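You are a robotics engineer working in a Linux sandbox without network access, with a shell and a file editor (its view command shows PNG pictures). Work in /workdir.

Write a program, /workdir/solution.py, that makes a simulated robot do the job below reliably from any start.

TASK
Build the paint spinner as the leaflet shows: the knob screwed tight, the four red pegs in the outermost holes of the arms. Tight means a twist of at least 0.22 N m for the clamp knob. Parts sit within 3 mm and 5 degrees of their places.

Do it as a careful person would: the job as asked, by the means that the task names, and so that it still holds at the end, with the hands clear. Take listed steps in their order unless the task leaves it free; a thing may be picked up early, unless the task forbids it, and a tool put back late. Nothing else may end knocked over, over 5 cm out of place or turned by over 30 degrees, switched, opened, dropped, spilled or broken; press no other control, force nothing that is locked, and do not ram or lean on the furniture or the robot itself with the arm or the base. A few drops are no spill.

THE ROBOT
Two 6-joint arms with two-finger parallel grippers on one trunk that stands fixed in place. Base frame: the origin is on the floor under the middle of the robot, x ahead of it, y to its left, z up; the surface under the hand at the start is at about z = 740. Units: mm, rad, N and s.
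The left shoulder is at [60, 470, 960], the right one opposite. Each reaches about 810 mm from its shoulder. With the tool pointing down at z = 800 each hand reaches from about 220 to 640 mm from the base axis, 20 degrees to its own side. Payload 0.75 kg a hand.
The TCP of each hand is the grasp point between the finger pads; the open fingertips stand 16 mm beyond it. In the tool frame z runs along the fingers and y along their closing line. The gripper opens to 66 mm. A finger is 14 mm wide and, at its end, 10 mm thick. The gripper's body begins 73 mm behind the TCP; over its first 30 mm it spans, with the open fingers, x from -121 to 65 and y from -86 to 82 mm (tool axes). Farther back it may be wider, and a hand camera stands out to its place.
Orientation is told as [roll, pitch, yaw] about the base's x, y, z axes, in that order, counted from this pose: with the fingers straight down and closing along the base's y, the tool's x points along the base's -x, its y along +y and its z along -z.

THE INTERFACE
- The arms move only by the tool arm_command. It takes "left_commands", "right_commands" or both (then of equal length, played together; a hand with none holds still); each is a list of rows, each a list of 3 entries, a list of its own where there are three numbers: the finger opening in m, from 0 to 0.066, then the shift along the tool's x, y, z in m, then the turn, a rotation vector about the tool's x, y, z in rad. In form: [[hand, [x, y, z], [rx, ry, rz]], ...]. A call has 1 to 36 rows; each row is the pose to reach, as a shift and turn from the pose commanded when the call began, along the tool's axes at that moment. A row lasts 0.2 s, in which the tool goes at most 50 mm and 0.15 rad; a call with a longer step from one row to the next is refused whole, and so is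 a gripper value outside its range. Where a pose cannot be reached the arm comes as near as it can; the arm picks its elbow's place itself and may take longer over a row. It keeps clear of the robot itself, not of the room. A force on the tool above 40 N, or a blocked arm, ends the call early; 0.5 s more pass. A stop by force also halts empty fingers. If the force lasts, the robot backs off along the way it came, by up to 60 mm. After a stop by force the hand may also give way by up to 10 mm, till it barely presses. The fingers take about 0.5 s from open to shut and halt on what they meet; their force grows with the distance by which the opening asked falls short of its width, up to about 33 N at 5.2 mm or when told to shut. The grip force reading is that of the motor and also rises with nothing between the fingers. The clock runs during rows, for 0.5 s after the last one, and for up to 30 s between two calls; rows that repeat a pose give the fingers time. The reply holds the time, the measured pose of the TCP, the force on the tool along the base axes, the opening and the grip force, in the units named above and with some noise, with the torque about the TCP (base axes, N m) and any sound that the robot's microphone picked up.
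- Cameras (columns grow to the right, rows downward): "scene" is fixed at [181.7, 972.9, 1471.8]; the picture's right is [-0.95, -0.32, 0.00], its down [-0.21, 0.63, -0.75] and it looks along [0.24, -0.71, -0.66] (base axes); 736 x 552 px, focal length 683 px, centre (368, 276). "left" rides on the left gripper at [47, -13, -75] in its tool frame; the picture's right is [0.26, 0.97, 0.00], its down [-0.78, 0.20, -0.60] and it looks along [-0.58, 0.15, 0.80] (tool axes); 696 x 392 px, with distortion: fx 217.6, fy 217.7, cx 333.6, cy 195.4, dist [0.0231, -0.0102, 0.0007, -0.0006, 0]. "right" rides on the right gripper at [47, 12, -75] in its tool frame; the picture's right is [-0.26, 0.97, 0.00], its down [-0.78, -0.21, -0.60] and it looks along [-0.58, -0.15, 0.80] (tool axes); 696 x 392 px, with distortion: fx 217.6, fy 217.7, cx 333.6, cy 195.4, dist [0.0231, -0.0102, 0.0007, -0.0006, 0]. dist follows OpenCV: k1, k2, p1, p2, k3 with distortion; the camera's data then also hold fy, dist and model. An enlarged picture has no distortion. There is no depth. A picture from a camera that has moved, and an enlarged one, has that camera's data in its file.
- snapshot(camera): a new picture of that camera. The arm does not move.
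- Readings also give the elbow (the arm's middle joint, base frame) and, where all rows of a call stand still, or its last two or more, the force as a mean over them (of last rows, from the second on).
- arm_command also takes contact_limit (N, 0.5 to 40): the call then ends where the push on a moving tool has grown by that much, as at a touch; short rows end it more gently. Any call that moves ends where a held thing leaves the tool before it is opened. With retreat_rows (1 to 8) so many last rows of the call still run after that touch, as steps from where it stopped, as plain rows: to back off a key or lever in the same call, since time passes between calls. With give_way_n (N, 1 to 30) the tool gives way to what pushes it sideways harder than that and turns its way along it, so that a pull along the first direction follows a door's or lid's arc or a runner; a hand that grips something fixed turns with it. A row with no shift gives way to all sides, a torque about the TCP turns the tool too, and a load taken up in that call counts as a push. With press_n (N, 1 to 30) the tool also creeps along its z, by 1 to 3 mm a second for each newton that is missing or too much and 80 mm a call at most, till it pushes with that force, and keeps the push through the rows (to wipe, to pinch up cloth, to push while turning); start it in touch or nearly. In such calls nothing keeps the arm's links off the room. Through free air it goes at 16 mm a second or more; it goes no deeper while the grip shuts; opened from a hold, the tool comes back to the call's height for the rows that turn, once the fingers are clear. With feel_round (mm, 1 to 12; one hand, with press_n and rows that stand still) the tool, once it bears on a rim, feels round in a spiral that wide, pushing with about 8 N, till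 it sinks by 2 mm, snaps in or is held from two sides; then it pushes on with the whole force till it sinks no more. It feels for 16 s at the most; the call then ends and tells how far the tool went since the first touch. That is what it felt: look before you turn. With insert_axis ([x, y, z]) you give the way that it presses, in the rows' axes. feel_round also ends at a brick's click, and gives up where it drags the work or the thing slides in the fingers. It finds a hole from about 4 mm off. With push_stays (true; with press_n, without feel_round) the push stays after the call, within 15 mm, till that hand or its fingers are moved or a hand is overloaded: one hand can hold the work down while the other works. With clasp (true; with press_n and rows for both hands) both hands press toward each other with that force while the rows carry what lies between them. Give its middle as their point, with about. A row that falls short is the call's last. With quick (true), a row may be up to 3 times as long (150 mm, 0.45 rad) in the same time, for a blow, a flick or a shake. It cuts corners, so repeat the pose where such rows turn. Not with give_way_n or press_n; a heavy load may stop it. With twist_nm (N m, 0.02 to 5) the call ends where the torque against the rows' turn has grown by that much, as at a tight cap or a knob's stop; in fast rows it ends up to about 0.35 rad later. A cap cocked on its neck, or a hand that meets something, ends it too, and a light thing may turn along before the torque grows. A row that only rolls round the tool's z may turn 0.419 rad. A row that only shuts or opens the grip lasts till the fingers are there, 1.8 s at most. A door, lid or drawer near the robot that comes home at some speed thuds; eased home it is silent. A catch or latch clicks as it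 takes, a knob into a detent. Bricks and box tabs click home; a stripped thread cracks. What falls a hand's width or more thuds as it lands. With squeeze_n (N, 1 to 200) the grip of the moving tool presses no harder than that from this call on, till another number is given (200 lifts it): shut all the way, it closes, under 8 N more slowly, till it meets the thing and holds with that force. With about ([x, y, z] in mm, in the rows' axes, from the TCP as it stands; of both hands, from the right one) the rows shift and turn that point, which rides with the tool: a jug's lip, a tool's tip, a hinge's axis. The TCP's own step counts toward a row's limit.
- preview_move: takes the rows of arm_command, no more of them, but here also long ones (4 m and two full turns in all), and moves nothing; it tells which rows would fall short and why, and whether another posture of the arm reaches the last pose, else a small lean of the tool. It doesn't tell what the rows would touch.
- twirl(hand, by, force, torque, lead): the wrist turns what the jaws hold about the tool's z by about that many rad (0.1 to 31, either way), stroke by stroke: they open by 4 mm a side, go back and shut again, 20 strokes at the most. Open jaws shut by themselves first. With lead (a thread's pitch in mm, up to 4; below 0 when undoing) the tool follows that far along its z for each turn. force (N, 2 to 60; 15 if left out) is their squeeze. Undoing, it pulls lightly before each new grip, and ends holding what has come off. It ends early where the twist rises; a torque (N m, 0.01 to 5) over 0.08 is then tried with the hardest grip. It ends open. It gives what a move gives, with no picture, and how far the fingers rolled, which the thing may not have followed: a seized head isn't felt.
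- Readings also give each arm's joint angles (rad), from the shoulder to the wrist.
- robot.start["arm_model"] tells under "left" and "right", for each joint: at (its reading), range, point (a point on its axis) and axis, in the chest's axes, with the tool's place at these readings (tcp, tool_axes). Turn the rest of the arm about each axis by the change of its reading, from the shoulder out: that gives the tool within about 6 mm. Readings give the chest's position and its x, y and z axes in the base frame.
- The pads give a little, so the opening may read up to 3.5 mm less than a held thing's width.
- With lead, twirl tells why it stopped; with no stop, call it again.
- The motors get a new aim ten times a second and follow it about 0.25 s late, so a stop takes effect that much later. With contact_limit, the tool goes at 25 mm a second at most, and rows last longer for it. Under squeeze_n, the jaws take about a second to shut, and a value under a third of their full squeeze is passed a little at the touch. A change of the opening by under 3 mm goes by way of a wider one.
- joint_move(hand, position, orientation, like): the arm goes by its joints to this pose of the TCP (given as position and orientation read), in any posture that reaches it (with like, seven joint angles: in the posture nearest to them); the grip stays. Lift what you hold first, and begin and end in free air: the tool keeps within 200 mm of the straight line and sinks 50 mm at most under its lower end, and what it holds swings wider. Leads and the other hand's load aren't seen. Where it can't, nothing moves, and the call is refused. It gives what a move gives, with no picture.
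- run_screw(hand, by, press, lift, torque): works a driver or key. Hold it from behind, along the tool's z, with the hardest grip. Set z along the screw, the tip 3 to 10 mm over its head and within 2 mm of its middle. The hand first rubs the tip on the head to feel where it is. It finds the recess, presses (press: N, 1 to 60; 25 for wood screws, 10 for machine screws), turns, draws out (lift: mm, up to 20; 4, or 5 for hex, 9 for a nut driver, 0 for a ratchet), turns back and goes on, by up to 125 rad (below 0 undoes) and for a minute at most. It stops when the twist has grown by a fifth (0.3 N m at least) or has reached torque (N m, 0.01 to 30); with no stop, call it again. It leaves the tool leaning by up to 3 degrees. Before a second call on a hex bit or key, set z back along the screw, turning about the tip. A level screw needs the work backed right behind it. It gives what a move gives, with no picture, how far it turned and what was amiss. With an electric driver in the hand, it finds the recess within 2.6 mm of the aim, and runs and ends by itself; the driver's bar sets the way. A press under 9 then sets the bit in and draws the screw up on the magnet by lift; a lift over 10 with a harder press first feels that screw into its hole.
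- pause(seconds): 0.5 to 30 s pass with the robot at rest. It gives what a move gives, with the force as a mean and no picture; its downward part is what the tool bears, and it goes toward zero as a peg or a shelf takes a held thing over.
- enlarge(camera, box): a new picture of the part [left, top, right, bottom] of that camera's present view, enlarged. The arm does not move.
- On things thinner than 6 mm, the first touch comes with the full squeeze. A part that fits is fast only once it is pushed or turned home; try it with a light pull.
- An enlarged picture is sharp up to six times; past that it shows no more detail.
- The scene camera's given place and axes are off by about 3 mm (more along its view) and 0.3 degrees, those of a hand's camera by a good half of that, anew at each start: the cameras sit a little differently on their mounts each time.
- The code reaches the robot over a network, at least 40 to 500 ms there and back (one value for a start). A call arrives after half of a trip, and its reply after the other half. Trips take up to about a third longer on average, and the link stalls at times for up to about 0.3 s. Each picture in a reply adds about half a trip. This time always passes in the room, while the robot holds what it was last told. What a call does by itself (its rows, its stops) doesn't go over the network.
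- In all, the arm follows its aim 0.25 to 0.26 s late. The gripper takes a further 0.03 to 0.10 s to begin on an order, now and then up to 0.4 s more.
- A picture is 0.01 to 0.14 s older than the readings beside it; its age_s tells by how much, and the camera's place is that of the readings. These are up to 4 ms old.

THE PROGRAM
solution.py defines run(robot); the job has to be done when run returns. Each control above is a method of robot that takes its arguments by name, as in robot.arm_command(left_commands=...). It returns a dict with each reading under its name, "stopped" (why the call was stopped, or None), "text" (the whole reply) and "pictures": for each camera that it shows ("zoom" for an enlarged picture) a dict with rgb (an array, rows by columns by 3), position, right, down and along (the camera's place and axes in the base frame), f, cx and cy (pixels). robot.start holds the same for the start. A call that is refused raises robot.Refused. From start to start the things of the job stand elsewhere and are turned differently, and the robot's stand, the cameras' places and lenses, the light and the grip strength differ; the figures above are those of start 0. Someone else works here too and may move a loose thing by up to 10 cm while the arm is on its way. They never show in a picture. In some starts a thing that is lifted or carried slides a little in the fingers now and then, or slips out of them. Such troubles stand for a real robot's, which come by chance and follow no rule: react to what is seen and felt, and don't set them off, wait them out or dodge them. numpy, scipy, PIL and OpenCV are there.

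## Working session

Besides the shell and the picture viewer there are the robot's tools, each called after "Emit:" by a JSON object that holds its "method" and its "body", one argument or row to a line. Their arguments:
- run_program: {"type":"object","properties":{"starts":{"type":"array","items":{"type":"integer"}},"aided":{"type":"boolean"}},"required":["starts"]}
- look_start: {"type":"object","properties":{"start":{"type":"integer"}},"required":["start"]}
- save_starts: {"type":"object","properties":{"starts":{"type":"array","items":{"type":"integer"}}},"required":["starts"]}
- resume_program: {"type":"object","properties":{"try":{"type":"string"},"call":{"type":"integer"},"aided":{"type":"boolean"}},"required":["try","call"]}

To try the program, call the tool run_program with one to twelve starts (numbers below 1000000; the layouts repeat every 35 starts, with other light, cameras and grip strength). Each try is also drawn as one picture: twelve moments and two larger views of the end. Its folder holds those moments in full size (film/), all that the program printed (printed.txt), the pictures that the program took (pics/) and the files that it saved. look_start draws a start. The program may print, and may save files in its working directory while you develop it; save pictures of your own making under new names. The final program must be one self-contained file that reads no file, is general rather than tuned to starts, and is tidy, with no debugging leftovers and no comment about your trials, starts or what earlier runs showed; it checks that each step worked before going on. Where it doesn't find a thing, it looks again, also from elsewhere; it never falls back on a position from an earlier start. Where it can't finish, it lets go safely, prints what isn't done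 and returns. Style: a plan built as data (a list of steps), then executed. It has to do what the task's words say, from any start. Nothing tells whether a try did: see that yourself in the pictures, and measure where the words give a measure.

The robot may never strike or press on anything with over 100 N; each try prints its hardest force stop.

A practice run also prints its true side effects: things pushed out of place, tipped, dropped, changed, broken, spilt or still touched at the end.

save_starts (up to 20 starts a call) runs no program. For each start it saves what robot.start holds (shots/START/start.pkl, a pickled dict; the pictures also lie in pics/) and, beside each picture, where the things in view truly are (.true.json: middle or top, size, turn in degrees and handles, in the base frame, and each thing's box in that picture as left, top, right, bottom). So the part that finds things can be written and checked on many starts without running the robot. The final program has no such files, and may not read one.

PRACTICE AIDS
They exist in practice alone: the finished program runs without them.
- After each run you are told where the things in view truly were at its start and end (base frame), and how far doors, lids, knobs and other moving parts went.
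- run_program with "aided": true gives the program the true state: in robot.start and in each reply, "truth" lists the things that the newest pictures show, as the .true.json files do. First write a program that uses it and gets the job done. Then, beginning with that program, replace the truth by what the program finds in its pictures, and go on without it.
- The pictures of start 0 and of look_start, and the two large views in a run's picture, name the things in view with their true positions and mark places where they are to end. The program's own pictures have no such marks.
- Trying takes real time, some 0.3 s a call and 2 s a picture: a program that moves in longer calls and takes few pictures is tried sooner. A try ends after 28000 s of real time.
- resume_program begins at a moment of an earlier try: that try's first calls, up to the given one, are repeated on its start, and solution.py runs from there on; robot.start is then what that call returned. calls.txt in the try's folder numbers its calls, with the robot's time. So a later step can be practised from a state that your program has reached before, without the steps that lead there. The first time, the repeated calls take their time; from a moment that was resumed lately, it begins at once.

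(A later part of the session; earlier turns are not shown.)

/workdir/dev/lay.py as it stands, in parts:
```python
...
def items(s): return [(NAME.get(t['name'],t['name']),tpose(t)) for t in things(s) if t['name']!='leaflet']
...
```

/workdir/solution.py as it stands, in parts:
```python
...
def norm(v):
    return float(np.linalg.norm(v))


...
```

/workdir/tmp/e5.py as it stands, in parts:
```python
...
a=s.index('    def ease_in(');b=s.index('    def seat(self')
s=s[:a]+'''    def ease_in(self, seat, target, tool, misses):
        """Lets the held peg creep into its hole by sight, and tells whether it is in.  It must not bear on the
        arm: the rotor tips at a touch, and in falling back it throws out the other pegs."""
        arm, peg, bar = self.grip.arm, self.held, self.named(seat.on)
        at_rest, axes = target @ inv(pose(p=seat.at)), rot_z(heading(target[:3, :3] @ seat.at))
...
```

Emit:
{"method": "run_program", "body": {
  "starts": [34,100,107,111,115,119,123,127,132,136]
}}

```text
start 34: the program ran to its end; ended at 2096 s after 1211 calls; force stops 0; side effects: none; picture: runs/039_start34/film.png
truly, at the start (base frame, mm): spinner foot middle [355.0, 115.0, 777.0], turned 40.0 degrees; splash bowl middle [431.0, 516.0, 788.0], turned -42.0 degrees; ball bearing middle [349.0, -95.0, 751.0], turned -2.0 degrees; spinner hub middle [314.0, -201.0, 772.0], turned 86.0 degrees; blue spinner arm middle [418.0, -145.0, 752.0], turned -90.0 degrees; orange spinner arm middle [473.0, -145.0, 752.0], turned -90.0 degrees; carrier peg middle [475.0, 27.0, 766.0], turned -155.0 degrees; carrier peg middle [272.0, -270.0, 766.0], turned -126.0 degrees; carrier peg middle [278.0, -53.0, 766.0], turned -79.0 degrees; carrier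 peg middle [622.0, -56.0, 766.0], turned -50.0 degrees; clamp knob middle [352.0, -314.0, 753.0], turned 23.0 degrees; spinner board middle [448.0, 145.0, 743.0], turned -90.0 degrees; peg holder middle [553.0, -145.0, 753.0], turned -90.0 degrees
truly, at the end (base frame, mm): splash bowl middle [353.0, 195.0, 810.0], turned -112.0 degrees; spinner hub middle [352.0, 195.0, 812.0], turned 67.0 degrees; blue spinner arm middle [352.0, 195.0, 822.0], turned -112.0 degrees; orange spinner arm middle [352.0, 195.0, 822.0], turned 157.0 degrees; carrier peg middle [437.0, 159.0, 837.0], turned -72.0 degrees; carrier peg middle [387.0, 280.0, 837.0], turned -90.0 degrees; carrier peg middle [267.0, 231.0, 837.0], turned -120.0 degrees; carrier peg middle [317.0, 110.0, 837.0], turned -20.0 degrees; clamp knob middle [352.0, 195.0, 837.0], turned -107.0 degrees; teal t-shirt middle [300.0, -695.0, 762.0]
lay the orange arm across it: the orange arm has slipped

start 100: the program ran to its end; ended at 1884 s after 1184 calls; force stops 0; side effects: none; picture: runs/039_start100/film.png
truly, at the start (base frame, mm): spinner foot middle [440.0, 221.0, 777.0], turned 166.0 degrees; splash bowl middle [427.0, 541.0, 788.0], turned 74.0 degrees; ball bearing middle [319.0, 180.0, 751.0], turned -138.0 degrees; spinner hub middle [328.0, -25.0, 772.0], turned 159.0 degrees; blue spinner arm middle [409.0, -110.0, 752.0], turned -90.0 degrees; orange spinner arm middle [402.0, 88.0, 752.0], turned -8.0 degrees; carrier peg middle [600.0, -125.0, 766.0], turned 27.0 degrees; carrier peg middle [639.0, -90.0, 760.0], turned -119.0 degrees; carrier peg middle [363.0, -260.0, 766.0], turned -7.0 degrees; carrier peg middle [418.0, 39.0, 766.0], turned 97.0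 degrees; clamp knob middle [463.0, -74.0, 755.0], turned 108.0 degrees; spinner board middle [441.0, 180.0, 743.0], turned -90.0 degrees; peg holder middle [544.0, -111.0, 753.0], turned -90.0 degrees
truly, at the end (base frame, mm): spinner foot middle [337.0, 259.0, 777.0], turned 168.0 degrees; splash bowl middle [337.0, 260.0, 810.0], turned 45.0 degrees; spinner hub middle [337.0, 260.0, 812.0], turned 145.0 degrees; blue spinner arm middle [337.0, 260.0, 822.0], turned -35.0 degrees; orange spinner arm middle [337.0, 260.0, 822.0], turned -124.0 degrees; carrier peg middle [285.0, 183.0, 837.0], turned 30.0 degrees; carrier peg middle [412.0, 207.0, 837.0], turned 178.0 degrees; carrier peg middle [388.0, 336.0, 837.0], turned 109.0 degrees; carrier peg middle [261.0, 312.0, 837.0], turned 17.0 degrees; clamp knob middle [337.0, 260.0, 837.0], turned 67.0 degrees; teal t-shirt middle [300.0, -645.0, 762.0]

start 107: the program ran to its end; ended at 1933 s after 1111 calls; force stops 0; side effects: none; picture: runs/039_start107/film.png
truly, at the start (base frame, mm): spinner foot middle [461.0, 156.0, 777.0], turned -143.0 degrees; splash bowl middle [404.0, 420.0, 788.0], turned -174.0 degrees; ball bearing middle [580.0, 24.0, 751.0], turned -77.0 degrees; spinner hub middle [323.0, -84.0, 772.0], turned 146.0 degrees; blue spinner arm middle [418.0, -145.0, 752.0], turned -90.0 degrees; orange spinner arm middle [428.0, -314.0, 751.0], turned -10.0 degrees; carrier peg middle [359.0, -214.0, 766.0], turned -136.0 degrees; carrier peg middle [345.0, 72.0, 766.0], turned 126.0 degrees; carrier peg middle [484.0, -33.0, 766.0], turned 62.0 degrees; carrier peg middle [272.0, -211.0, 766.0], turned -98.0 degrees; clamp knob middle [468.0, -214.0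, 755.0], turned -102.0 degrees; peg holder middle [553.0, -145.0, 753.0], turned -90.0 degrees; spinner board middle [448.0, 145.0, 743.0], turned -90.0 degrees
truly, at the end (base frame, mm): splash bowl middle [456.0, 195.0, 810.0], turned 161.0 degrees; spinner hub middle [455.0, 194.0, 812.0], turned 142.0 degrees; blue spinner arm middle [455.0, 194.0, 822.0], turned -38.0 degrees; orange spinner arm middle [455.0, 194.0, 822.0], turned 53.0 degrees; carrier peg middle [400.0, 121.0, 837.0], turned -102.0 degrees; carrier peg middle [527.0, 137.0, 837.0], turned 115.0 degrees; carrier peg middle [383.0, 252.0, 837.0], turned -89.0 degrees; carrier peg middle [510.0, 268.0, 837.0], turned -73.0 degrees; clamp knob middle [455.0, 194.0, 837.0], turned -132.0 degrees; teal t-shirt middle [300.0, -695.0, 762.0]

start 111: the program ran to its end; ended at 1911 s after 1148 calls; force stops 0; side effects: none; picture: runs/039_start111/film.png
truly, at the start (base frame, mm): spinner foot middle [534.0, 224.0, 777.0], turned -28.0 degrees; splash bowl middle [557.0, 485.0, 788.0], turned -90.0 degrees; ball bearing middle [340.0, -63.0, 751.0], turned 42.0 degrees; spinner hub middle [672.0, -207.0, 772.0], turned 60.0 degrees; blue spinner arm middle [468.0, -95.0, 752.0], turned -90.0 degrees; orange spinner arm middle [523.0, -95.0, 752.0], turned -90.0 degrees; carrier peg middle [421.0, 2.0, 766.0], turned -3.0 degrees; carrier peg middle [386.0, 176.0, 766.0], turned 103.0 degrees; carrier peg middle [523.0, 72.0, 766.0], turned 134.0 degrees; carrier peg middle [603.0, 109.0, 766.0], turned -90.0 degrees; clamp knob middle [470.0, 63.0, 755.0], turned -77.0 degrees; spinner board middle [498.0, 195.0, 743.0], turned -90.0 degrees; peg holder middle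 [603.0, -95.0, 753.0], turned -90.0 degrees
truly, at the end (base frame, mm): spinner foot middle [408.0, 214.0, 777.0], turned -18.0 degrees; splash bowl middle [408.0, 214.0, 810.0], turned -128.0 degrees; spinner hub middle [407.0, 214.0, 812.0], turned 59.0 degrees; blue spinner arm middle [407.0, 214.0, 822.0], turned 60.0 degrees; orange spinner arm middle [407.0, 214.0, 822.0], turned -30.0 degrees; carrier peg middle [328.0, 261.0, 837.0], turned -65.0 degrees; carrier peg middle [487.0, 168.0, 837.0], turned -40.0 degrees; carrier peg middle [453.0, 294.0, 837.0], turned 24.0 degrees; carrier peg middle [361.0, 134.0, 837.0], turned -119.0 degrees; clamp knob middle [407.0, 214.0, 837.0], turned -122.0 degrees; teal t-shirt middle [350.0, -645.0, 762.0]
lay the blue arm on the hub: the blue arm is not where it was

start 115: the program ran to its end; ended at 1780 s after 1104 calls; force stops 0; side effects: none; picture: runs/039_start115/film.png
truly, at the start (base frame, mm): spinner foot middle [342.0, 261.0, 777.0], turned -89.0 degrees; splash bowl middle [423.0, 518.0, 788.0], turned 31.0 degrees; ball bearing middle [396.0, 128.0, 751.0], turned 135.0 degrees; spinner hub middle [317.0, 73.0, 772.0], turned 153.0 degrees; blue spinner arm middle [418.0, -95.0, 752.0], turned -90.0 degrees; orange spinner arm middle [468.0, -81.0, 752.0], turned 83.0 degrees; carrier peg middle [513.0, -91.0, 766.0], turned -83.0 degrees; carrier peg middle [392.0, -311.0, 760.0], turned -4.0 degrees; carrier peg middle [562.0, 61.0, 766.0], turned -40.0 degrees; carrier peg middle [361.0, 5.0, 766.0], turned -140.0 degrees; clamp knob middle [338.0, -224.0, 755.0], turned -4.0 degrees; spinner board middle [448.0, 195.0, 743.0], turned -90.0 degrees; peg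 holder middle [553.0, -95.0, 753.0], turned -90.0 degrees
truly, at the end (base frame, mm): splash bowl middle [342.0, 261.0, 810.0], turned -14.0 degrees; spinner hub middle [342.0, 262.0, 812.0], turned 153.0 degrees; blue spinner arm middle [342.0, 262.0, 822.0], turned 64.0 degrees; orange spinner arm middle [342.0, 262.0, 822.0], turned -27.0 degrees; carrier peg middle [302.0, 179.0, 837.0], turned -51.0 degrees; carrier peg middle [382.0, 345.0, 837.0], turned 44.0 degrees; carrier peg middle [260.0, 303.0, 837.0], turned -131.0 degrees; carrier peg middle [424.0, 220.0, 837.0], turned 154.0 degrees; clamp knob middle [342.0, 262.0, 837.0], turned -31.0 degrees; teal t-shirt middle [300.0, -645.0, 762.0]

start 119: the program ran to its end; ended at 1794 s after 1144 calls; force stops 0; side effects: none; picture: runs/039_start119/film.png
truly, at the start (base frame, mm): spinner foot middle [387.0, 181.0, 777.0], turned 12.0 degrees; splash bowl middle [453.0, 439.0, 788.0], turned 1.0 degrees; ball bearing middle [416.0, -240.0, 751.0], turned 62.0 degrees; spinner hub middle [326.0, -299.0, 771.0], turned -156.0 degrees; blue spinner arm middle [468.0, -145.0, 752.0], turned -90.0 degrees; orange spinner arm middle [549.0, -320.0, 750.0], turned -15.0 degrees; carrier peg middle [546.0, -139.0, 766.0], turned -163.0 degrees; carrier peg middle [536.0, 35.0, 766.0], turned 19.0 degrees; carrier peg middle [339.0, -137.0, 766.0], turned 24.0 degrees; carrier peg middle [665.0, -159.0, 766.0], turned 93.0 degrees; clamp knob middle [400.0, -122.0, 755.0], turned -102.0 degrees; spinner board middle [498.0, 145.0, 743.0], turned -90.0 degrees; peg holder middle [603.0, -145.0, 753.0], turned -90.0 degrees
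truly, at the end (base frame, mm): splash bowl middle [387.0, 181.0, 810.0], turned -34.0 degrees; spinner hub middle [387.0, 181.0, 812.0], turned -167.0 degrees; blue spinner arm middle [387.0, 181.0, 822.0], turned -168.0 degrees; orange spinner arm middle [387.0, 181.0, 822.0], turned -76.0 degrees; carrier peg middle [477.0, 201.0, 837.0], turned 75.0 degrees; carrier peg middle [409.0, 92.0, 837.0], turned 47.0 degrees; carrier peg middle [297.0, 162.0, 837.0], turned 18.0 degrees; carrier peg middle [365.0, 271.0, 837.0], turned 49.0 degrees; clamp knob middle [387.0, 181.0, 837.0], turned -153.0 degrees; teal t-shirt middle [350.0, -695.0, 762.0]
put the pegs in the outermost holes: the peg is not in its place

start 123: the program ran to its end; ended at 2105 s after 1394 calls; force stops 0; side effects: none; picture: runs/039_start123/film.png
truly, at the start (base frame, mm): spinner foot middle [400.0, 351.0, 777.0], turned -170.0 degrees; splash bowl middle [406.0, 599.0, 788.0], turned -90.0 degrees; ball bearing middle [429.0, -83.0, 751.0], turned -57.0 degrees; spinner hub middle [291.0, 118.0, 772.0], turned -38.0 degrees; blue spinner arm middle [469.0, 69.0, 752.0], turned -65.0 degrees; orange spinner arm middle [477.0, 227.0, 752.0], turned 10.0 degrees; carrier peg middle [284.0, 258.0, 766.0], turned 133.0 degrees; carrier peg middle [345.0, 198.0, 766.0], turned -97.0 degrees; carrier peg middle [571.0, 136.0, 766.0], turned -160.0 degrees; carrier peg middle [305.0, -39.0, 766.0], turned -41.0 degrees; clamp knob middle [357.0, -139.0, 755.0], turned -102.0 degrees; peg holder middle [553.0, 5.0, 753.0], turned -90.0 degrees; spinner board middle [448.0, 295.0, 743.0], turned -90.0 degrees
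truly, at the end (base frame, mm): splash bowl middle [337.0, 211.0, 810.0], turned -155.0 degrees; spinner hub middle [338.0, 210.0, 812.0], turned -112.0 degrees; blue spinner arm middle [338.0, 210.0, 822.0], turned -110.0 degrees; orange spinner arm middle [338.0, 210.0, 822.0], turned -22.0 degrees; carrier peg middle [423.0, 176.0, 837.0], turned 62.0 degrees; carrier peg middle [305.0, 124.0, 837.0], turned -125.0 degrees; carrier peg middle [369.0, 297.0, 837.0], turned -141.0 degrees; carrier peg middle [252.0, 245.0, 837.0], turned -100.0 degrees; clamp knob middle [338.0, 210.0, 837.0], turned -157.0 degrees; teal t-shirt middle [300.0, -545.0, 762.0]; spinner board middle [448.0, 294.0, 743.0], turned -90.0 degrees
stand the foot within reach: the left hand was stopped: stopped in row 8 (left hand): the held thing left the tool; the commanded pose is now the measured one
put the bowl on the foot: the bowl is not seen in the fingers
put the bowl on the foot: the left hand was stopped: stopped in row 9 (left hand): the held thing left the tool; the commanded pose is now the measured one
put the bowl on the foot: the foot is not seen under the bowl

start 127: the program ran to its end; ended at 1720 s after 1051 calls; force stops 0; side effects: none; picture: runs/039_start127/film.png
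truly, at the start (base frame, mm): spinner foot middle [418.0, 199.0, 777.0], turned 79.0 degrees; splash bowl middle [448.0, 453.0, 788.0], turned -88.0 degrees; ball bearing middle [292.0, 62.0, 751.0], turned 134.0 degrees; spinner hub middle [291.0, -19.0, 772.0], turned -11.0 degrees; blue spinner arm middle [470.0, -222.0, 750.0], turned 164.0 degrees; orange spinner arm middle [444.0, -16.0, 752.0], turned 87.0 degrees; carrier peg middle [358.0, 89.0, 766.0], turned -129.0 degrees; carrier peg middle [565.0, 208.0, 766.0], turned 136.0 degrees; carrier peg middle [321.0, -201.0, 766.0], turned -136.0 degrees; carrier peg middle [592.0, 96.0, 766.0], turned -140.0 degrees; clamp knob middle [271.0, -100.0, 755.0], turned 126.0 degrees; spinner board middle [448.0, 247.0, 743.0], turned -90.0 degrees; peg holder middle [551.0, -44.0, 753.0], turned -90.0 degrees
truly, at the end (base frame, mm): splash bowl middle [340.0, 252.0, 810.0], turned -115.0 degrees; spinner hub middle [340.0, 252.0, 812.0], turned -26.0 degrees; blue spinner arm middle [340.0, 252.0, 822.0], turned -115.0 degrees; orange spinner arm middle [340.0, 252.0, 822.0], turned 155.0 degrees; carrier peg middle [423.0, 212.0, 837.0], turned 144.0 degrees; carrier peg middle [257.0, 291.0, 837.0], turned 48.0 degrees; carrier peg middle [379.0, 335.0, 837.0], turned -21.0 degrees; carrier peg middle [301.0, 168.0, 837.0], turned -139.0 degrees; clamp knob middle [340.0, 252.0, 837.0], turned -16.0 degrees; teal t-shirt middle [300.0, -595.0, 762.0]; spinner board middle [448.0, 247.0, 743.0], turned -90.0 degrees
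put the bowl on the foot: the bowl is not where it was

start 132: the program ran to its end; ended at 1845 s after 1208 calls; force stops 0; side effects: none; picture: runs/039_start132/film.png
truly, at the start (base frame, mm): spinner foot middle [441.0, 36.0, 777.0], turned 105.0 degrees; splash bowl middle [450.0, 362.0, 788.0], turned 71.0 degrees; ball bearing middle [271.0, -39.0, 751.0], turned 62.0 degrees; spinner hub middle [315.0, -374.0, 772.0], turned -112.0 degrees; blue spinner arm middle [418.0, -295.0, 752.0], turned -90.0 degrees; orange spinner arm middle [458.0, -467.0, 750.0], turned 9.0 degrees; carrier peg middle [571.0, 0.0, 766.0], turned 130.0 degrees; carrier peg middle [556.0, -144.0, 766.0], turned 127.0 degrees; carrier peg middle [309.0, -151.0, 766.0], turned 101.0 degrees; carrier peg middle [779.0, -295.0, 760.0], turned -151.0 degrees; clamp knob middle [488.0, -289.0, 755.0], turned -25.0 degrees; spinner board middle [448.0, -5.0, 743.0], turned -90.0 degrees; peg holder middle [553.0, -295.0, 753.0], turned -90.0 degrees; spinner leaflet middle [742.0, -1.0, 873.0], turned -90.0 degrees
truly, at the end (base frame, mm): splash bowl middle [342.0, 177.0, 810.0], turned 38.0 degrees; spinner hub middle [341.0, 178.0, 812.0], turned -101.0 degrees; blue spinner arm middle [341.0, 178.0, 822.0], turned -12.0 degrees; orange spinner arm middle [341.0, 178.0, 822.0], turned -100.0 degrees; carrier peg middle [251.0, 196.0, 837.0], turned 67.0 degrees; carrier peg middle [325.0, 87.0, 837.0], turned -153.0 degrees; carrier peg middle [431.0, 159.0, 837.0], turned -106.0 degrees; carrier peg middle [357.0, 268.0, 837.0], turned 15.0 degrees; clamp knob middle [341.0, 178.0, 837.0], turned 161.0 degrees; teal t-shirt middle [300.0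, -845.0, 762.0]

start 136: the program ran to its end; ended at 1893 s after 1169 calls; force stops 0; side effects: none; picture: runs/039_start136/film.png
truly, at the start (base frame, mm): spinner foot middle [401.0, 358.0, 777.0], turned 95.0 degrees; splash bowl middle [444.0, 643.0, 788.0], turned 123.0 degrees; ball bearing middle [429.0, -210.0, 745.0], turned -101.0 degrees; spinner hub middle [287.0, -154.0, 772.0], turned -28.0 degrees; blue spinner arm middle [266.0, 16.0, 752.0], turned 88.0 degrees; orange spinner arm middle [469.0, 23.0, 752.0], turned 76.0 degrees; carrier peg middle [589.0, 227.0, 766.0], turned 31.0 degrees; carrier peg middle [438.0, 173.0, 766.0], turned 45.0 degrees; carrier peg middle [596.0, -133.0, 766.0], turned 166.0 degrees; carrier peg middle [550.0, 143.0, 766.0], turned -99.0 degrees; clamp knob middle [527.0, -155.0, 755.0], turned -70.0 degrees; spinner board middle [444.0, 285.0, 743.0], turned -91.0 degrees; peg holder middle [543.0, -7.0, 753.0], turned -91.0 degrees; spinner leaflet middle [745.0, 295.0, 873.0], turned -90.0 degrees
truly, at the end (base frame, mm): splash bowl middle [335.0, 253.0, 810.0], turned 58.0 degrees; spinner hub middle [334.0, 253.0, 812.0], turned -116.0 degrees; blue spinner arm middle [334.0, 253.0, 822.0], turned -115.0 degrees; orange spinner arm middle [334.0, 253.0, 822.0], turned 154.0 degrees; carrier peg middle [417.0, 213.0, 837.0], turned -71.0 degrees; carrier peg middle [251.0, 293.0, 837.0], turned 88.0 degrees; carrier peg middle [373.0, 336.0, 837.0], turned -65.0 degrees; carrier peg middle [295.0, 169.0, 837.0], turned -94.0 degrees; clamp knob middle [334.0, 253.0, 837.0], turned -91.0 degrees; teal t-shirt middle [300.0, -545.0, 762.0]; spinner board middle [444.0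, 284.0, 743.0], turned -91.0 degrees
put the bearing on the spindle: the bearing is not where it was
```

```bash
cd /workdir; ls runs/039_start34 | head; head -c 900 runs/039_start34/calls.txt; echo; for d in runs/039_*; do echo $d $(grep -c -i "torque" $d/calls.txt) $(grep -i -c "crack" $d/calls.txt) $(grep -i -c "thud" $d/calls.txt); done; grep -n -i "twist" runs/039_start34/calls.txt | tail -5 | cut -c1-400
```

```text
calls.txt
film
film.png
pics
printed.txt
solution.py
1 4.2 s arm_command
2 5.1 s joint_move
3 8.9 s arm_command
4 9.9 s joint_move
5 11.2 s arm_command
6 11.5 s snapshot
7 13.8 s arm_command
8 14.0 s snapshot
9 17.1 s arm_command
10 17.3 s snapshot
11 20.2 s arm_command
12 20.4 s snapshot
13 24.4 s arm_command
14 24.6 s snapshot
15 27.1 s arm_command
16 27.3 s snapshot
17 31.5 s arm_command
18 31.7 s snapshot
19 34.9 s arm_command
20 35.2 s snapshot
21 41.5 s arm_command
22 42.5 s joint_move
23 45.2 s arm_command
24 45.5 s snapshot
25 48.0 s arm_command
26 48.3 s snapshot
27 51.4 s arm_command
28 51.6 s snapshot
29 54.5 s arm_command
30 54.8 s snapshot
31 57.7 s arm_command
32 57.9 s snapshot
33 60.8 s arm_command
34 61.0 s snapshot
35 64.8 s arm_command
36 65.0 s snapshot
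37 68.3 s arm_command
38 68.6 s snapshot
39 75.1 s arm_command
40 76.1 s joint_move
41 110.5 s arm_command
42 111.4 s joint_move
43 112.6 s arm_command
44 112.8 s snapsh
runs/039_start100 0 0 0
runs/039_start107 0 0 0
runs/039_start111 0 0 0
runs/039_start115 0 0 0
runs/039_start119 0 0 0
runs/039_start123 0 0 0
runs/039_start127 0 0 0
runs/039_start132 0 0 0
runs/039_start136 0 0 0
runs/039_start34 0 0 0
```

View /workdir/runs/039_start123/film.png

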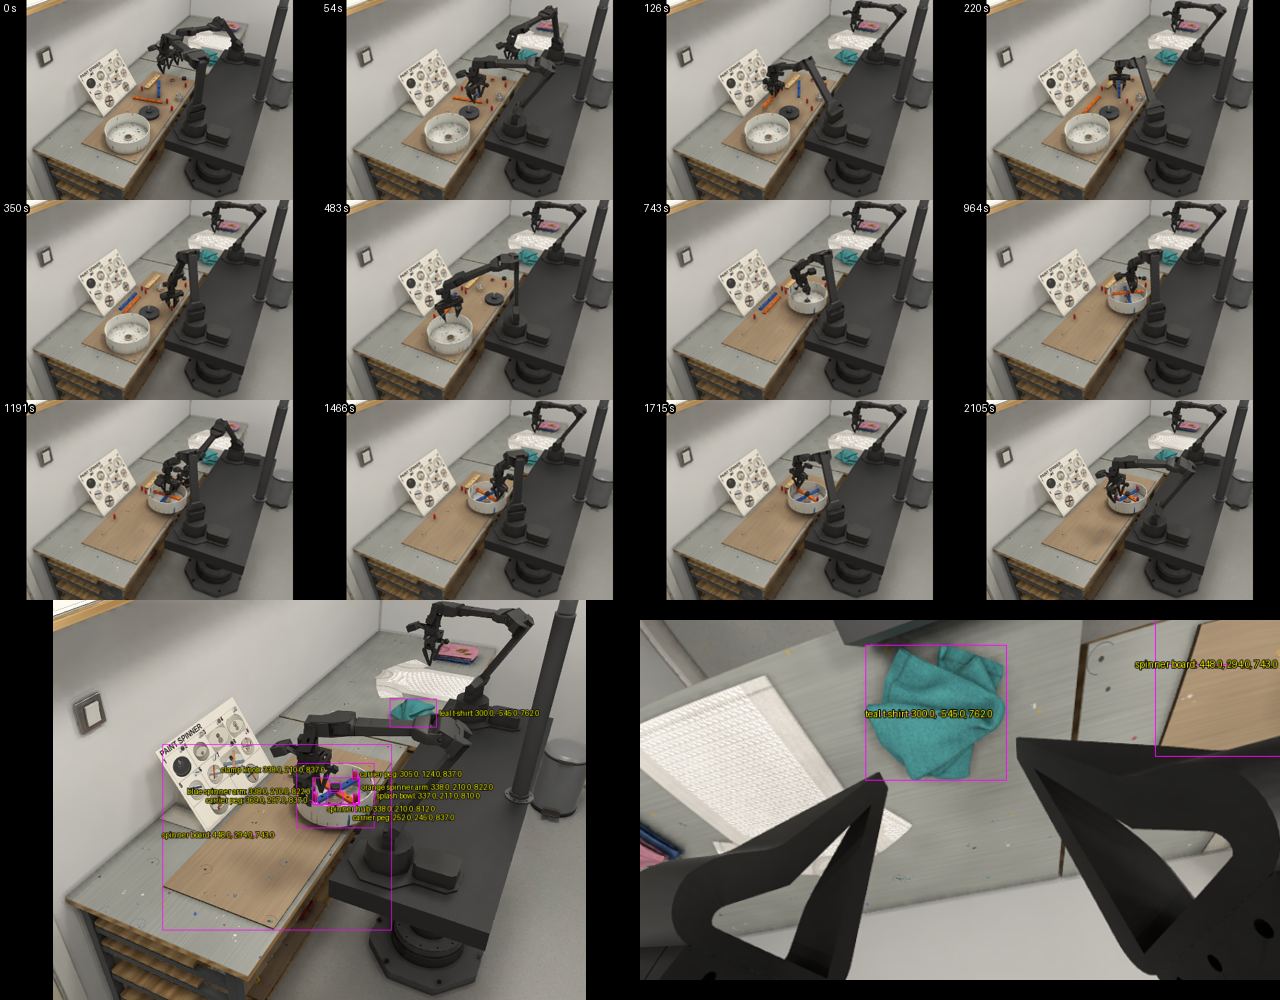

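```bash
cd /workdir; cmp solution.py runs/039_start34/solution.py && echo same; ls runs/039_start34/pics | tail -6; cat > dev/q.py <<'E'
import cv2,glob,numpy as np
ims=[]
for d in sorted(glob.glob('/workdir/runs/039_*')):
    ps=sorted(glob.glob(d+'/pics/*.png')+glob.glob(d+'/pics/*.jpg'),key=lambda p:int(p.split('/')[-1].split('_')[0]))
    p=[p for p in ps if 'zoom' not in p][-1]
    im=cv2.resize(cv2.imread(p),(522,294),interpolation=cv2.INTER_AREA);cv2.putText(im,d[-8:]+' '+p.split('/')[-1],(4,16),0,.55,(0,255,255),2);ims.append(im)
while len(ims)%3: ims.append(ims[0]*0)
cv2.imwrite('/workdir/tmp/a.png',np.vstack([np.hstack(ims[i:i+3]) for i in range(0,len(ims),3)]))
E
python dev/q.py; python - <<'E'
import numpy as np
R={34:((352,195),[(437,159),(387,280),(267,231),(317,110)],-112,157),100:((337,260),[(285,183),(412,207),(388,336),(261,312)],-35,-124),
107:((455,194),[(400,121),(527,137),(383,252),(510,268)],-38,53),111:((407,214),[(328,261),(487,168),(453,294),(361,134)],60,-30),
115:((342,262),[(302,179),(382,345),(260,303),(424,220)],64,-27),119:((387,181),[(477,201),(409,92),(297,162),(365,271)],-168,-76),
123:((338,210),[(423,176),(305,124),(369,297),(252,245)],-110,-22),127:((340,252),[(423,212),(257,291),(379,335),(301,168)],-115,155),
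132:((341,178),[(251,196),(325,87),(431,159),(357,268)],-12,-100),136:((334,253),[(417,213),(251,293),(373,336),(295,169)],-115,154)}
for k,(c,P,b,o) in R.items(): print(k,np.linalg.norm(np.array(P)-c,axis=1).round(1),(b-o)%180)
E
```

```text
same
992_zoom.json
992_zoom.png
993_zoom.json
993_zoom.png
999_right.json
999_right.png
34 [92.3 91.9 92.3 91.9] 91
100 [92.9 91.8 91.5 92.1] 89
107 [91.4 91.8 92.5 92.2] 89
111 [91.9 92.3 92.3 92.3] 90
115 [92.1 92.1 91.7 92.1] 91
119 [92.2 91.7 92.  92.6] 88
123 [91.5 92.1 92.4 92.8] 92
127 [92.1 91.7 91.7 92.6] 90
132 [91.8 92.4 92.  91.4] 88
136 [92.1 92.1 91.7 92.6] 91
```

View /workdir/tmp/a.png

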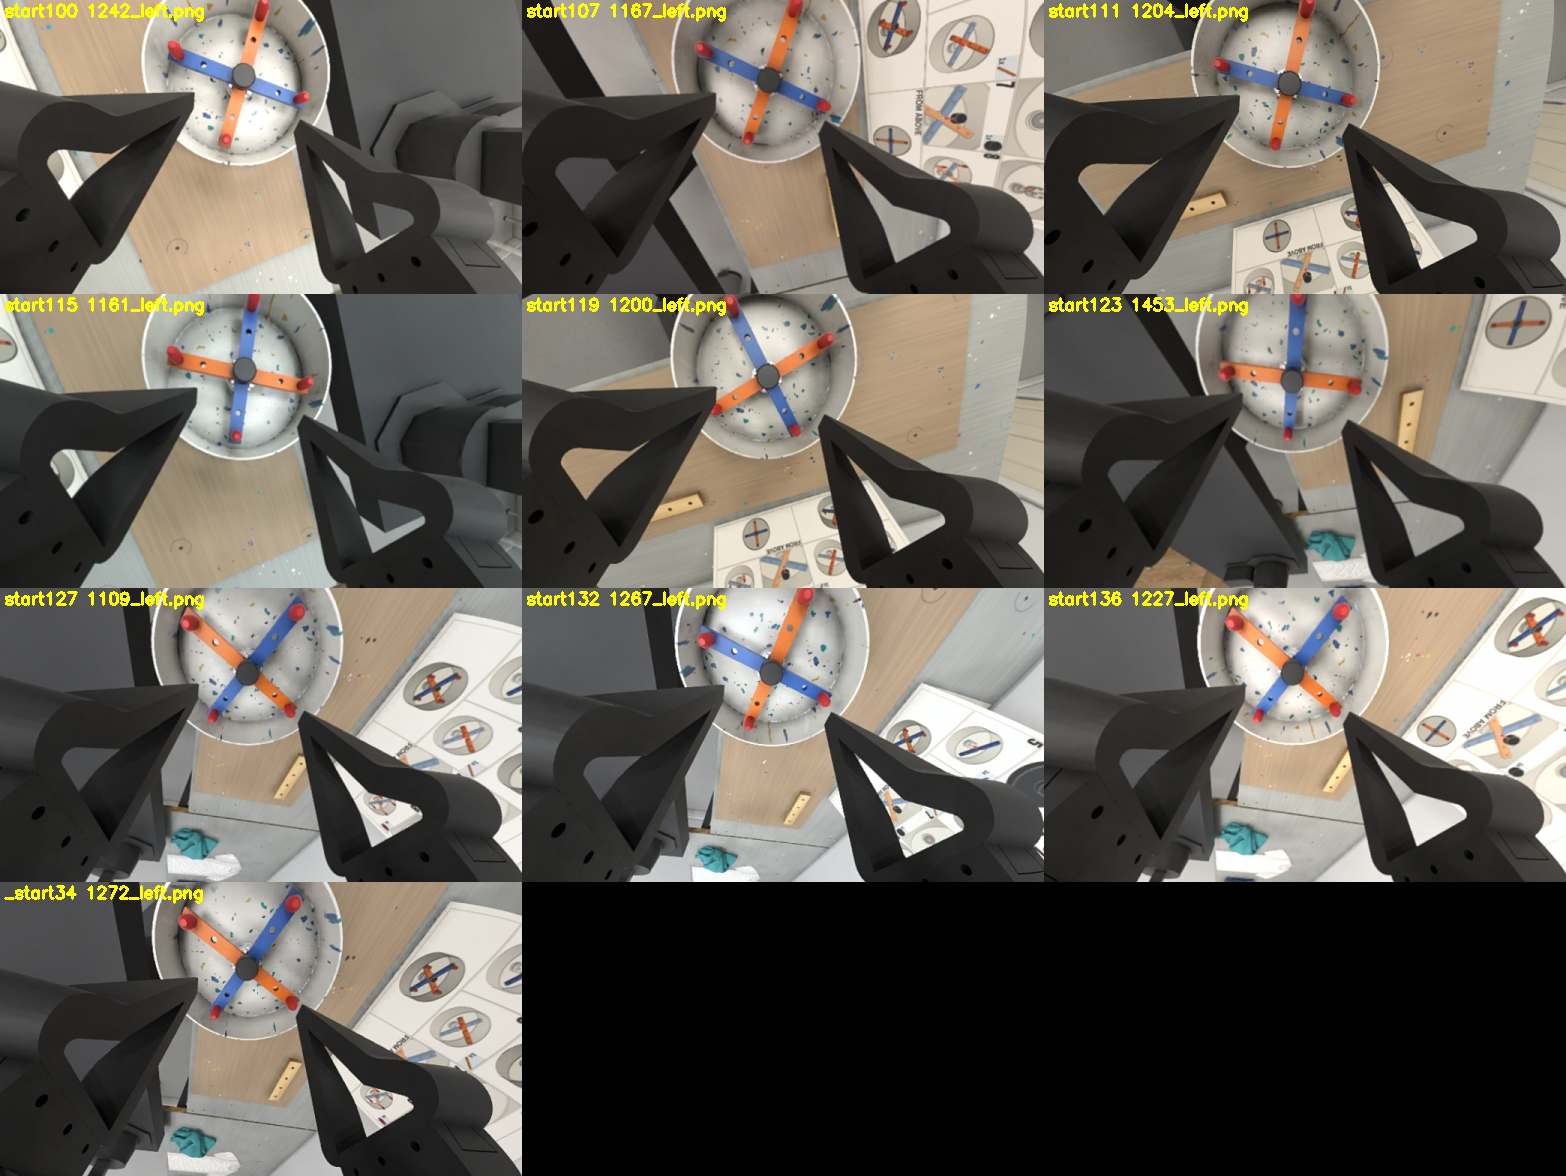

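```bash
cd /workdir; cat > dev/q.py <<'E'
import cv2,glob,sys,numpy as np
d='/workdir/runs/039_start'+sys.argv[1];a,b=float(sys.argv[2]),float(sys.argv[3])
calls=[l.split() for l in open(d+'/calls.txt')];pc=[c for c in calls if c[3] in('snapshot','enlarge')]
ps=sorted(glob.glob(d+'/pics/*.png'),key=lambda p:int(p.split('/')[-1].split('_')[0]))
ps=[p for p in ps if int(p.split('/')[-1].split('_')[0])>0]
print(len(pc),len(ps),ps[0],pc[0])
ims=[]
for c,p in zip(pc,ps):
    if a<=float(c[1])<=b:
        im=cv2.resize(cv2.imread(p),(261,147),interpolation=cv2.INTER_AREA);cv2.putText(im,c[1]+' '+p.split('/')[-1][:-4],(4,14),0,.45,(0,255,255),1);ims.append(im)
while len(ims)%6: ims.append(ims[0]*0)
cv2.imwrite('/workdir/tmp/'+sys.argv[4]+'.png',np.vstack([np.hstack(ims[i:i+6]) for i in range(0,len(ims),6)]))
E
python dev/q.py 123 370 680 a; python dev/q.py 34 480 800 b
```

```text
344 344 /workdir/runs/039_start123/pics/007_left.png ['6', '10.7', 's', 'snapshot']
307 307 /workdir/runs/039_start34/pics/008_left.png ['6', '11.5', 's', 'snapshot']
```

View /workdir/tmp/a.png

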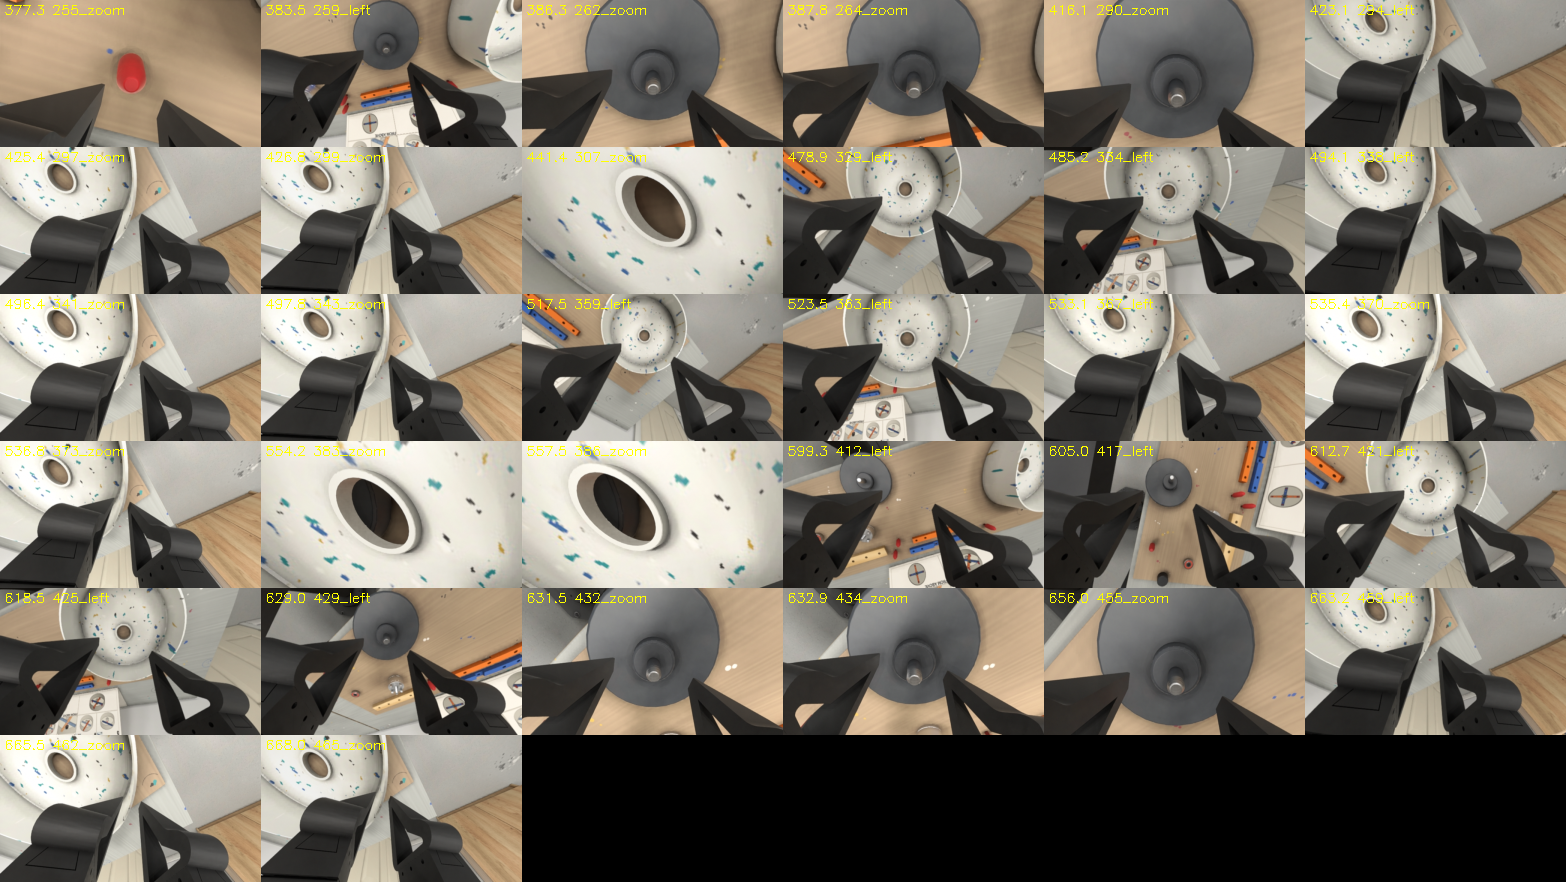

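View /workdir/tmp/b.png

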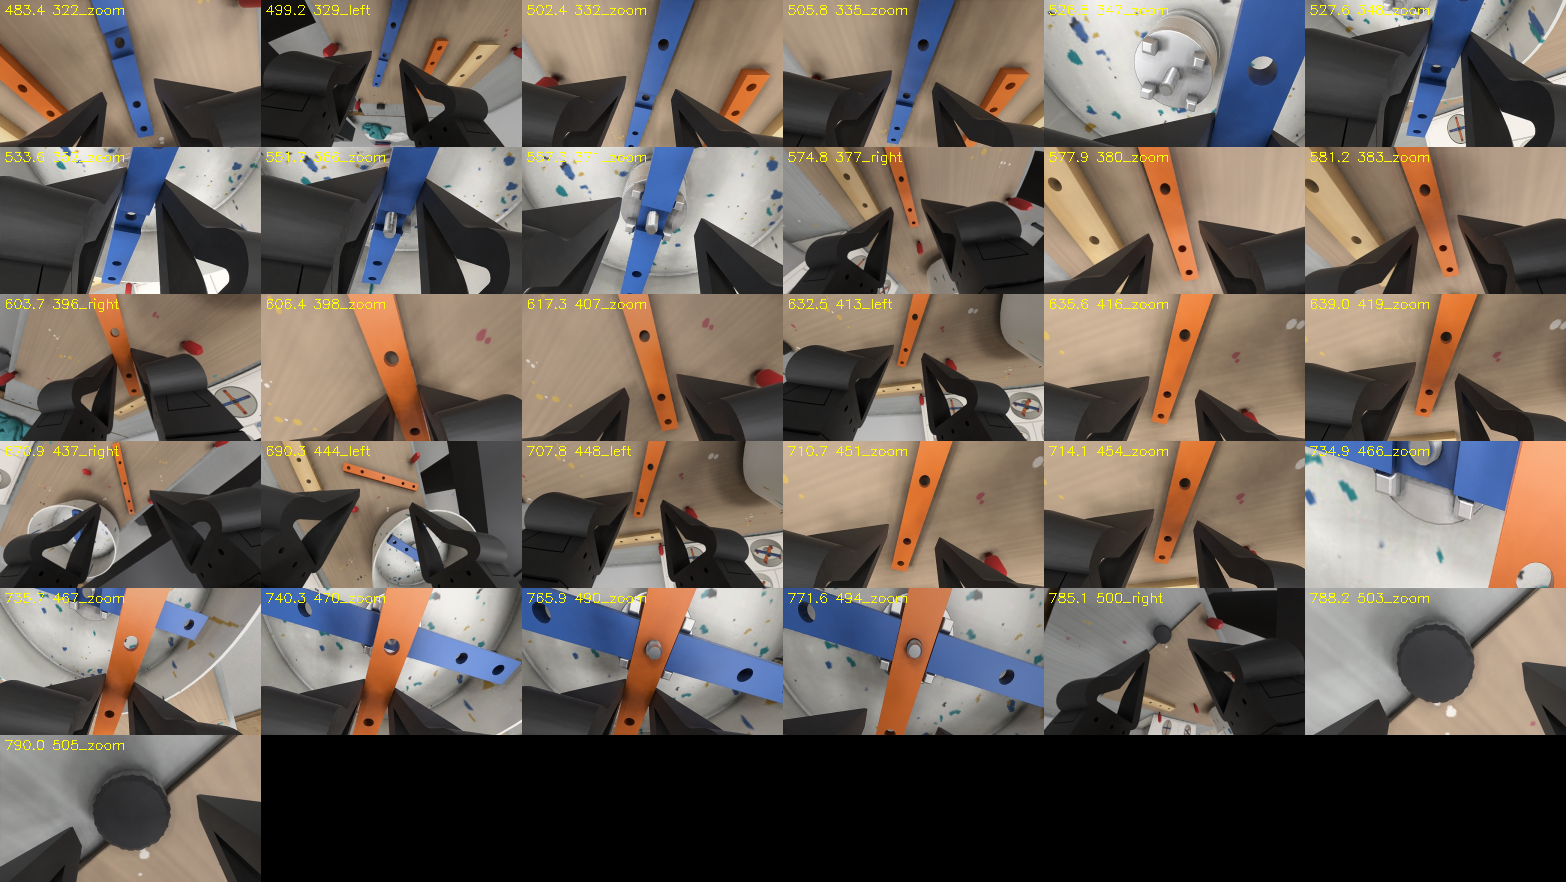

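```bash
cd /workdir; cat > dev/q2.py <<'E'
import cv2,glob,sys,numpy as np
d='/workdir/runs/039_start119'
calls=[l.split() for l in open(d+'/calls.txt')];pc=[c for c in calls if c[3] in('snapshot','enlarge')]
ps=sorted(glob.glob(d+'/pics/*.png'),key=lambda p:int(p.split('/')[-1].split('_')[0]))
ims=[]
keep=sorted({j for i,c in enumerate(pc) if c[3]=='snapshot' and float(c[1])>1050 and 'left' in ps[i] and i+2<len(pc) and (pc[i+1][3]=='enlarge' and int(pc[i+1][0])==int(c[0])+1) for j in (i-2,i-1,i,i+1,i+2)})
for j in keep:
    c,p=pc[j],ps[j]
    im=cv2.resize(cv2.imread(p),(312,176),interpolation=cv2.INTER_AREA);cv2.putText(im,c[1]+' '+p.split('/')[-1][:-4],(4,14),0,.45,(0,255,255),1);ims.append(im)
while len(ims)%5: ims.append(ims[0]*0)
cv2.imwrite('/workdir/tmp/a.png',np.vstack([np.hstack(ims[i:i+5]) for i in range(0,len(ims),5)]))
E
python dev/q2.py; grep -n -i "start \|run \|trial\|debug\|earlier\|TODO\|print(" solution.py | cut -c1-150; head -30 solution.py
```

```text
255:        most, start = CREEP_LEAD * (usual_lag(self.q, 1) - usual_lag(self.q, 0)), self.T[:3, 3]
256:        moves = np.array([self.pose_at(self.q + turn)[:3, 3] - start for turn in np.diag(most * CREEP_RATE)])
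266:        start = q = self.q
285:        """Poses on the straight way from start to goal, eased at both ends; speed is in mm a row."""
422:    """The stretch of t in which start + t * step lies between low and high."""
429:    """The stretch of t in which start + t * step lies in a circle round the origin."""
430:    a, b = (step * step).sum(1) + 1e-12, (start * step).sum(1)
431:    root = np.sqrt(np.maximum(b * b - a * ((start * start).sum(1) - radius ** 2), 0))
730:        off = inv(start @ pivot) @ T @ pivot
1149:    the line of sight; that should be nearly plumb, and run the way in which the rotor yields."""
1365:            trial = Thing(thing.name, T)
1367:            near = sorted(views if thing.shape.size > 200 else near, key=lambda view: -norm(view.eye - trial.at))
1369:                trial.T, support = self.fit_resting(trial, near if thing.shape.size > 200 else near[-4:], 6)
1370:                if not any(trial.clashes(other) for other in self.but(thing) if other.name not in ("board", "leaflet")):
1371:                    best = max(best, (score * support, trial.T), key=lambda found: found[0])
2228:                print(f"{title}: {trouble}")
2231:            print("not done:", "; ".join(step[0] for step in PLAN[number:]))
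"""Builds the paint spinner: foot, bowl, bearing, hub, two arms, knob and four pegs.

The hands first calibrate their joints and cameras from pictures of the bench.  Every part is
then found by fitting its edges, measured again in the fingers and checked after it is set.
Lengths are in mm, angles in rad; a pose is a 4 x 4 matrix.
"""
import contextlib
import copy
import dataclasses
import functools
import itertools

import cv2
import numpy as np
from numpy.linalg import inv
from scipy.optimize import lsq_linear
from scipy.spatial import ConvexHull
from scipy.spatial.transform import Rotation

BOARD_Z = 746.0
TABLE_Z = 740.0
UP = np.array([0.0, 0.0, 1.0])
FINGERS_DOWN = np.diag([-1.0, 1.0, -1.0])


class Trouble(Exception):
    """A step did not work out."""


# ---------------------------------------------------------------- geometryTraceback (most recent call last):
  File "/workdir/dev/q2.py", line 11, in <module>
    cv2.imwrite('/workdir/tmp/a.png',np.vstack([np.hstack(ims[i:i+5]) for i in range(0,len(ims),5)]))
                                     ~~~~~~~~~^^^^^^^^^^^^^^^^^^^^^^^^^^^^^^^^^^^^^^^^^^^^^^^^^^^^^^
    return _nx.concatenate(arrs, 0, dtype=dtype, casting=casting)
           ~~~~~~~~~~~~~~~^^^^^^^^^^^^^^^^^^^^^^^^^^^^^^^^^^^^^^^
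ValueError: need at least one array to concatenate
```

View /workdir/tmp/a.png

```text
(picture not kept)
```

```bash
cd /workdir; sed -i "s/ and (pc\[i+1\]\[3\]=='enlarge' and int(pc\[i+1\]\[0\])==int(c\[0\])+1)/ and int(pc[i+1][0])<=int(c[0])+2/; s/(i-2,i-1,i,i+1,i+2)/(i-2,i-1,i,i+2)/; s/(312,176)/(390,220)/; s/%5/%4/; s/i:i+5/i:i+4/; s/len(ims),5/len(ims),4/" dev/q2.py; awk '$2>1050 && ($4=="snapshot")' runs/039_start119/calls.txt | tr '\n' ';'; python dev/q2.py
```

```text
707 1114.2 s snapshot;715 1130.3 s snapshot;732 1154.8 s snapshot;748 1180.6 s snapshot;849 1335.0 s snapshot;858 1351.1 s snapshot;873 1372.8 s snapshot;890 1400.3 s snapshot;973 1531.5 s snapshot;980 1540.5 s snapshot;988 1558.6 s snapshot;1006 1585.4 s snapshot;1023 1613.2 s snapshot;1137 1785.0 s snapshot;Traceback (most recent call last):
  File "/workdir/dev/q2.py", line 11, in <module>
    cv2.imwrite('/workdir/tmp/a.png',np.vstack([np.hstack(ims[i:i+4]) for i in range(0,len(ims),4)]))
                                     ~~~~~~~~~^^^^^^^^^^^^^^^^^^^^^^^^^^^^^^^^^^^^^^^^^^^^^^^^^^^^^^
    return _nx.concatenate(arrs, 0, dtype=dtype, casting=casting)
           ~~~~~~~~~~~~~~~^^^^^^^^^^^^^^^^^^^^^^^^^^^^^^^^^^^^^^^
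ValueError: need at least one array to concatenate
```

View /workdir/tmp/a.png

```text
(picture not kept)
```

```bash
cd /workdir; sed -i 's/ps=\[p for p in ps if int.*/ps=ps[-len(pc):]/' dev/q.py; python dev/q.py 119 1503 1560 c
```

```text
286 286 /workdir/runs/039_start119/pics/008_left.png ['6', '11.3', 's', 'snapshot']
```

View /workdir/tmp/c.png

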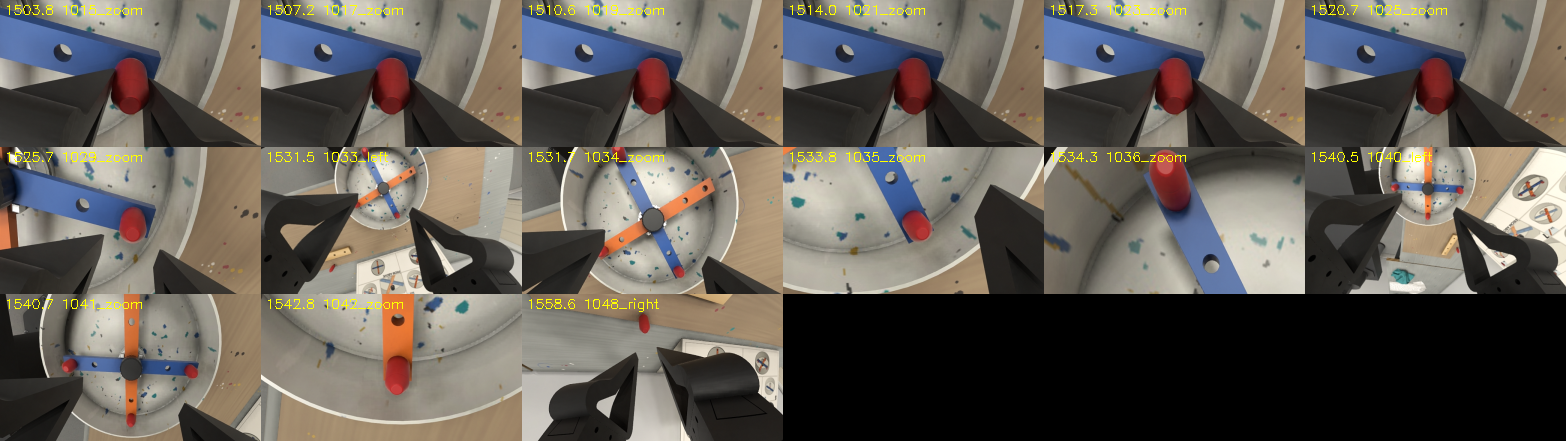

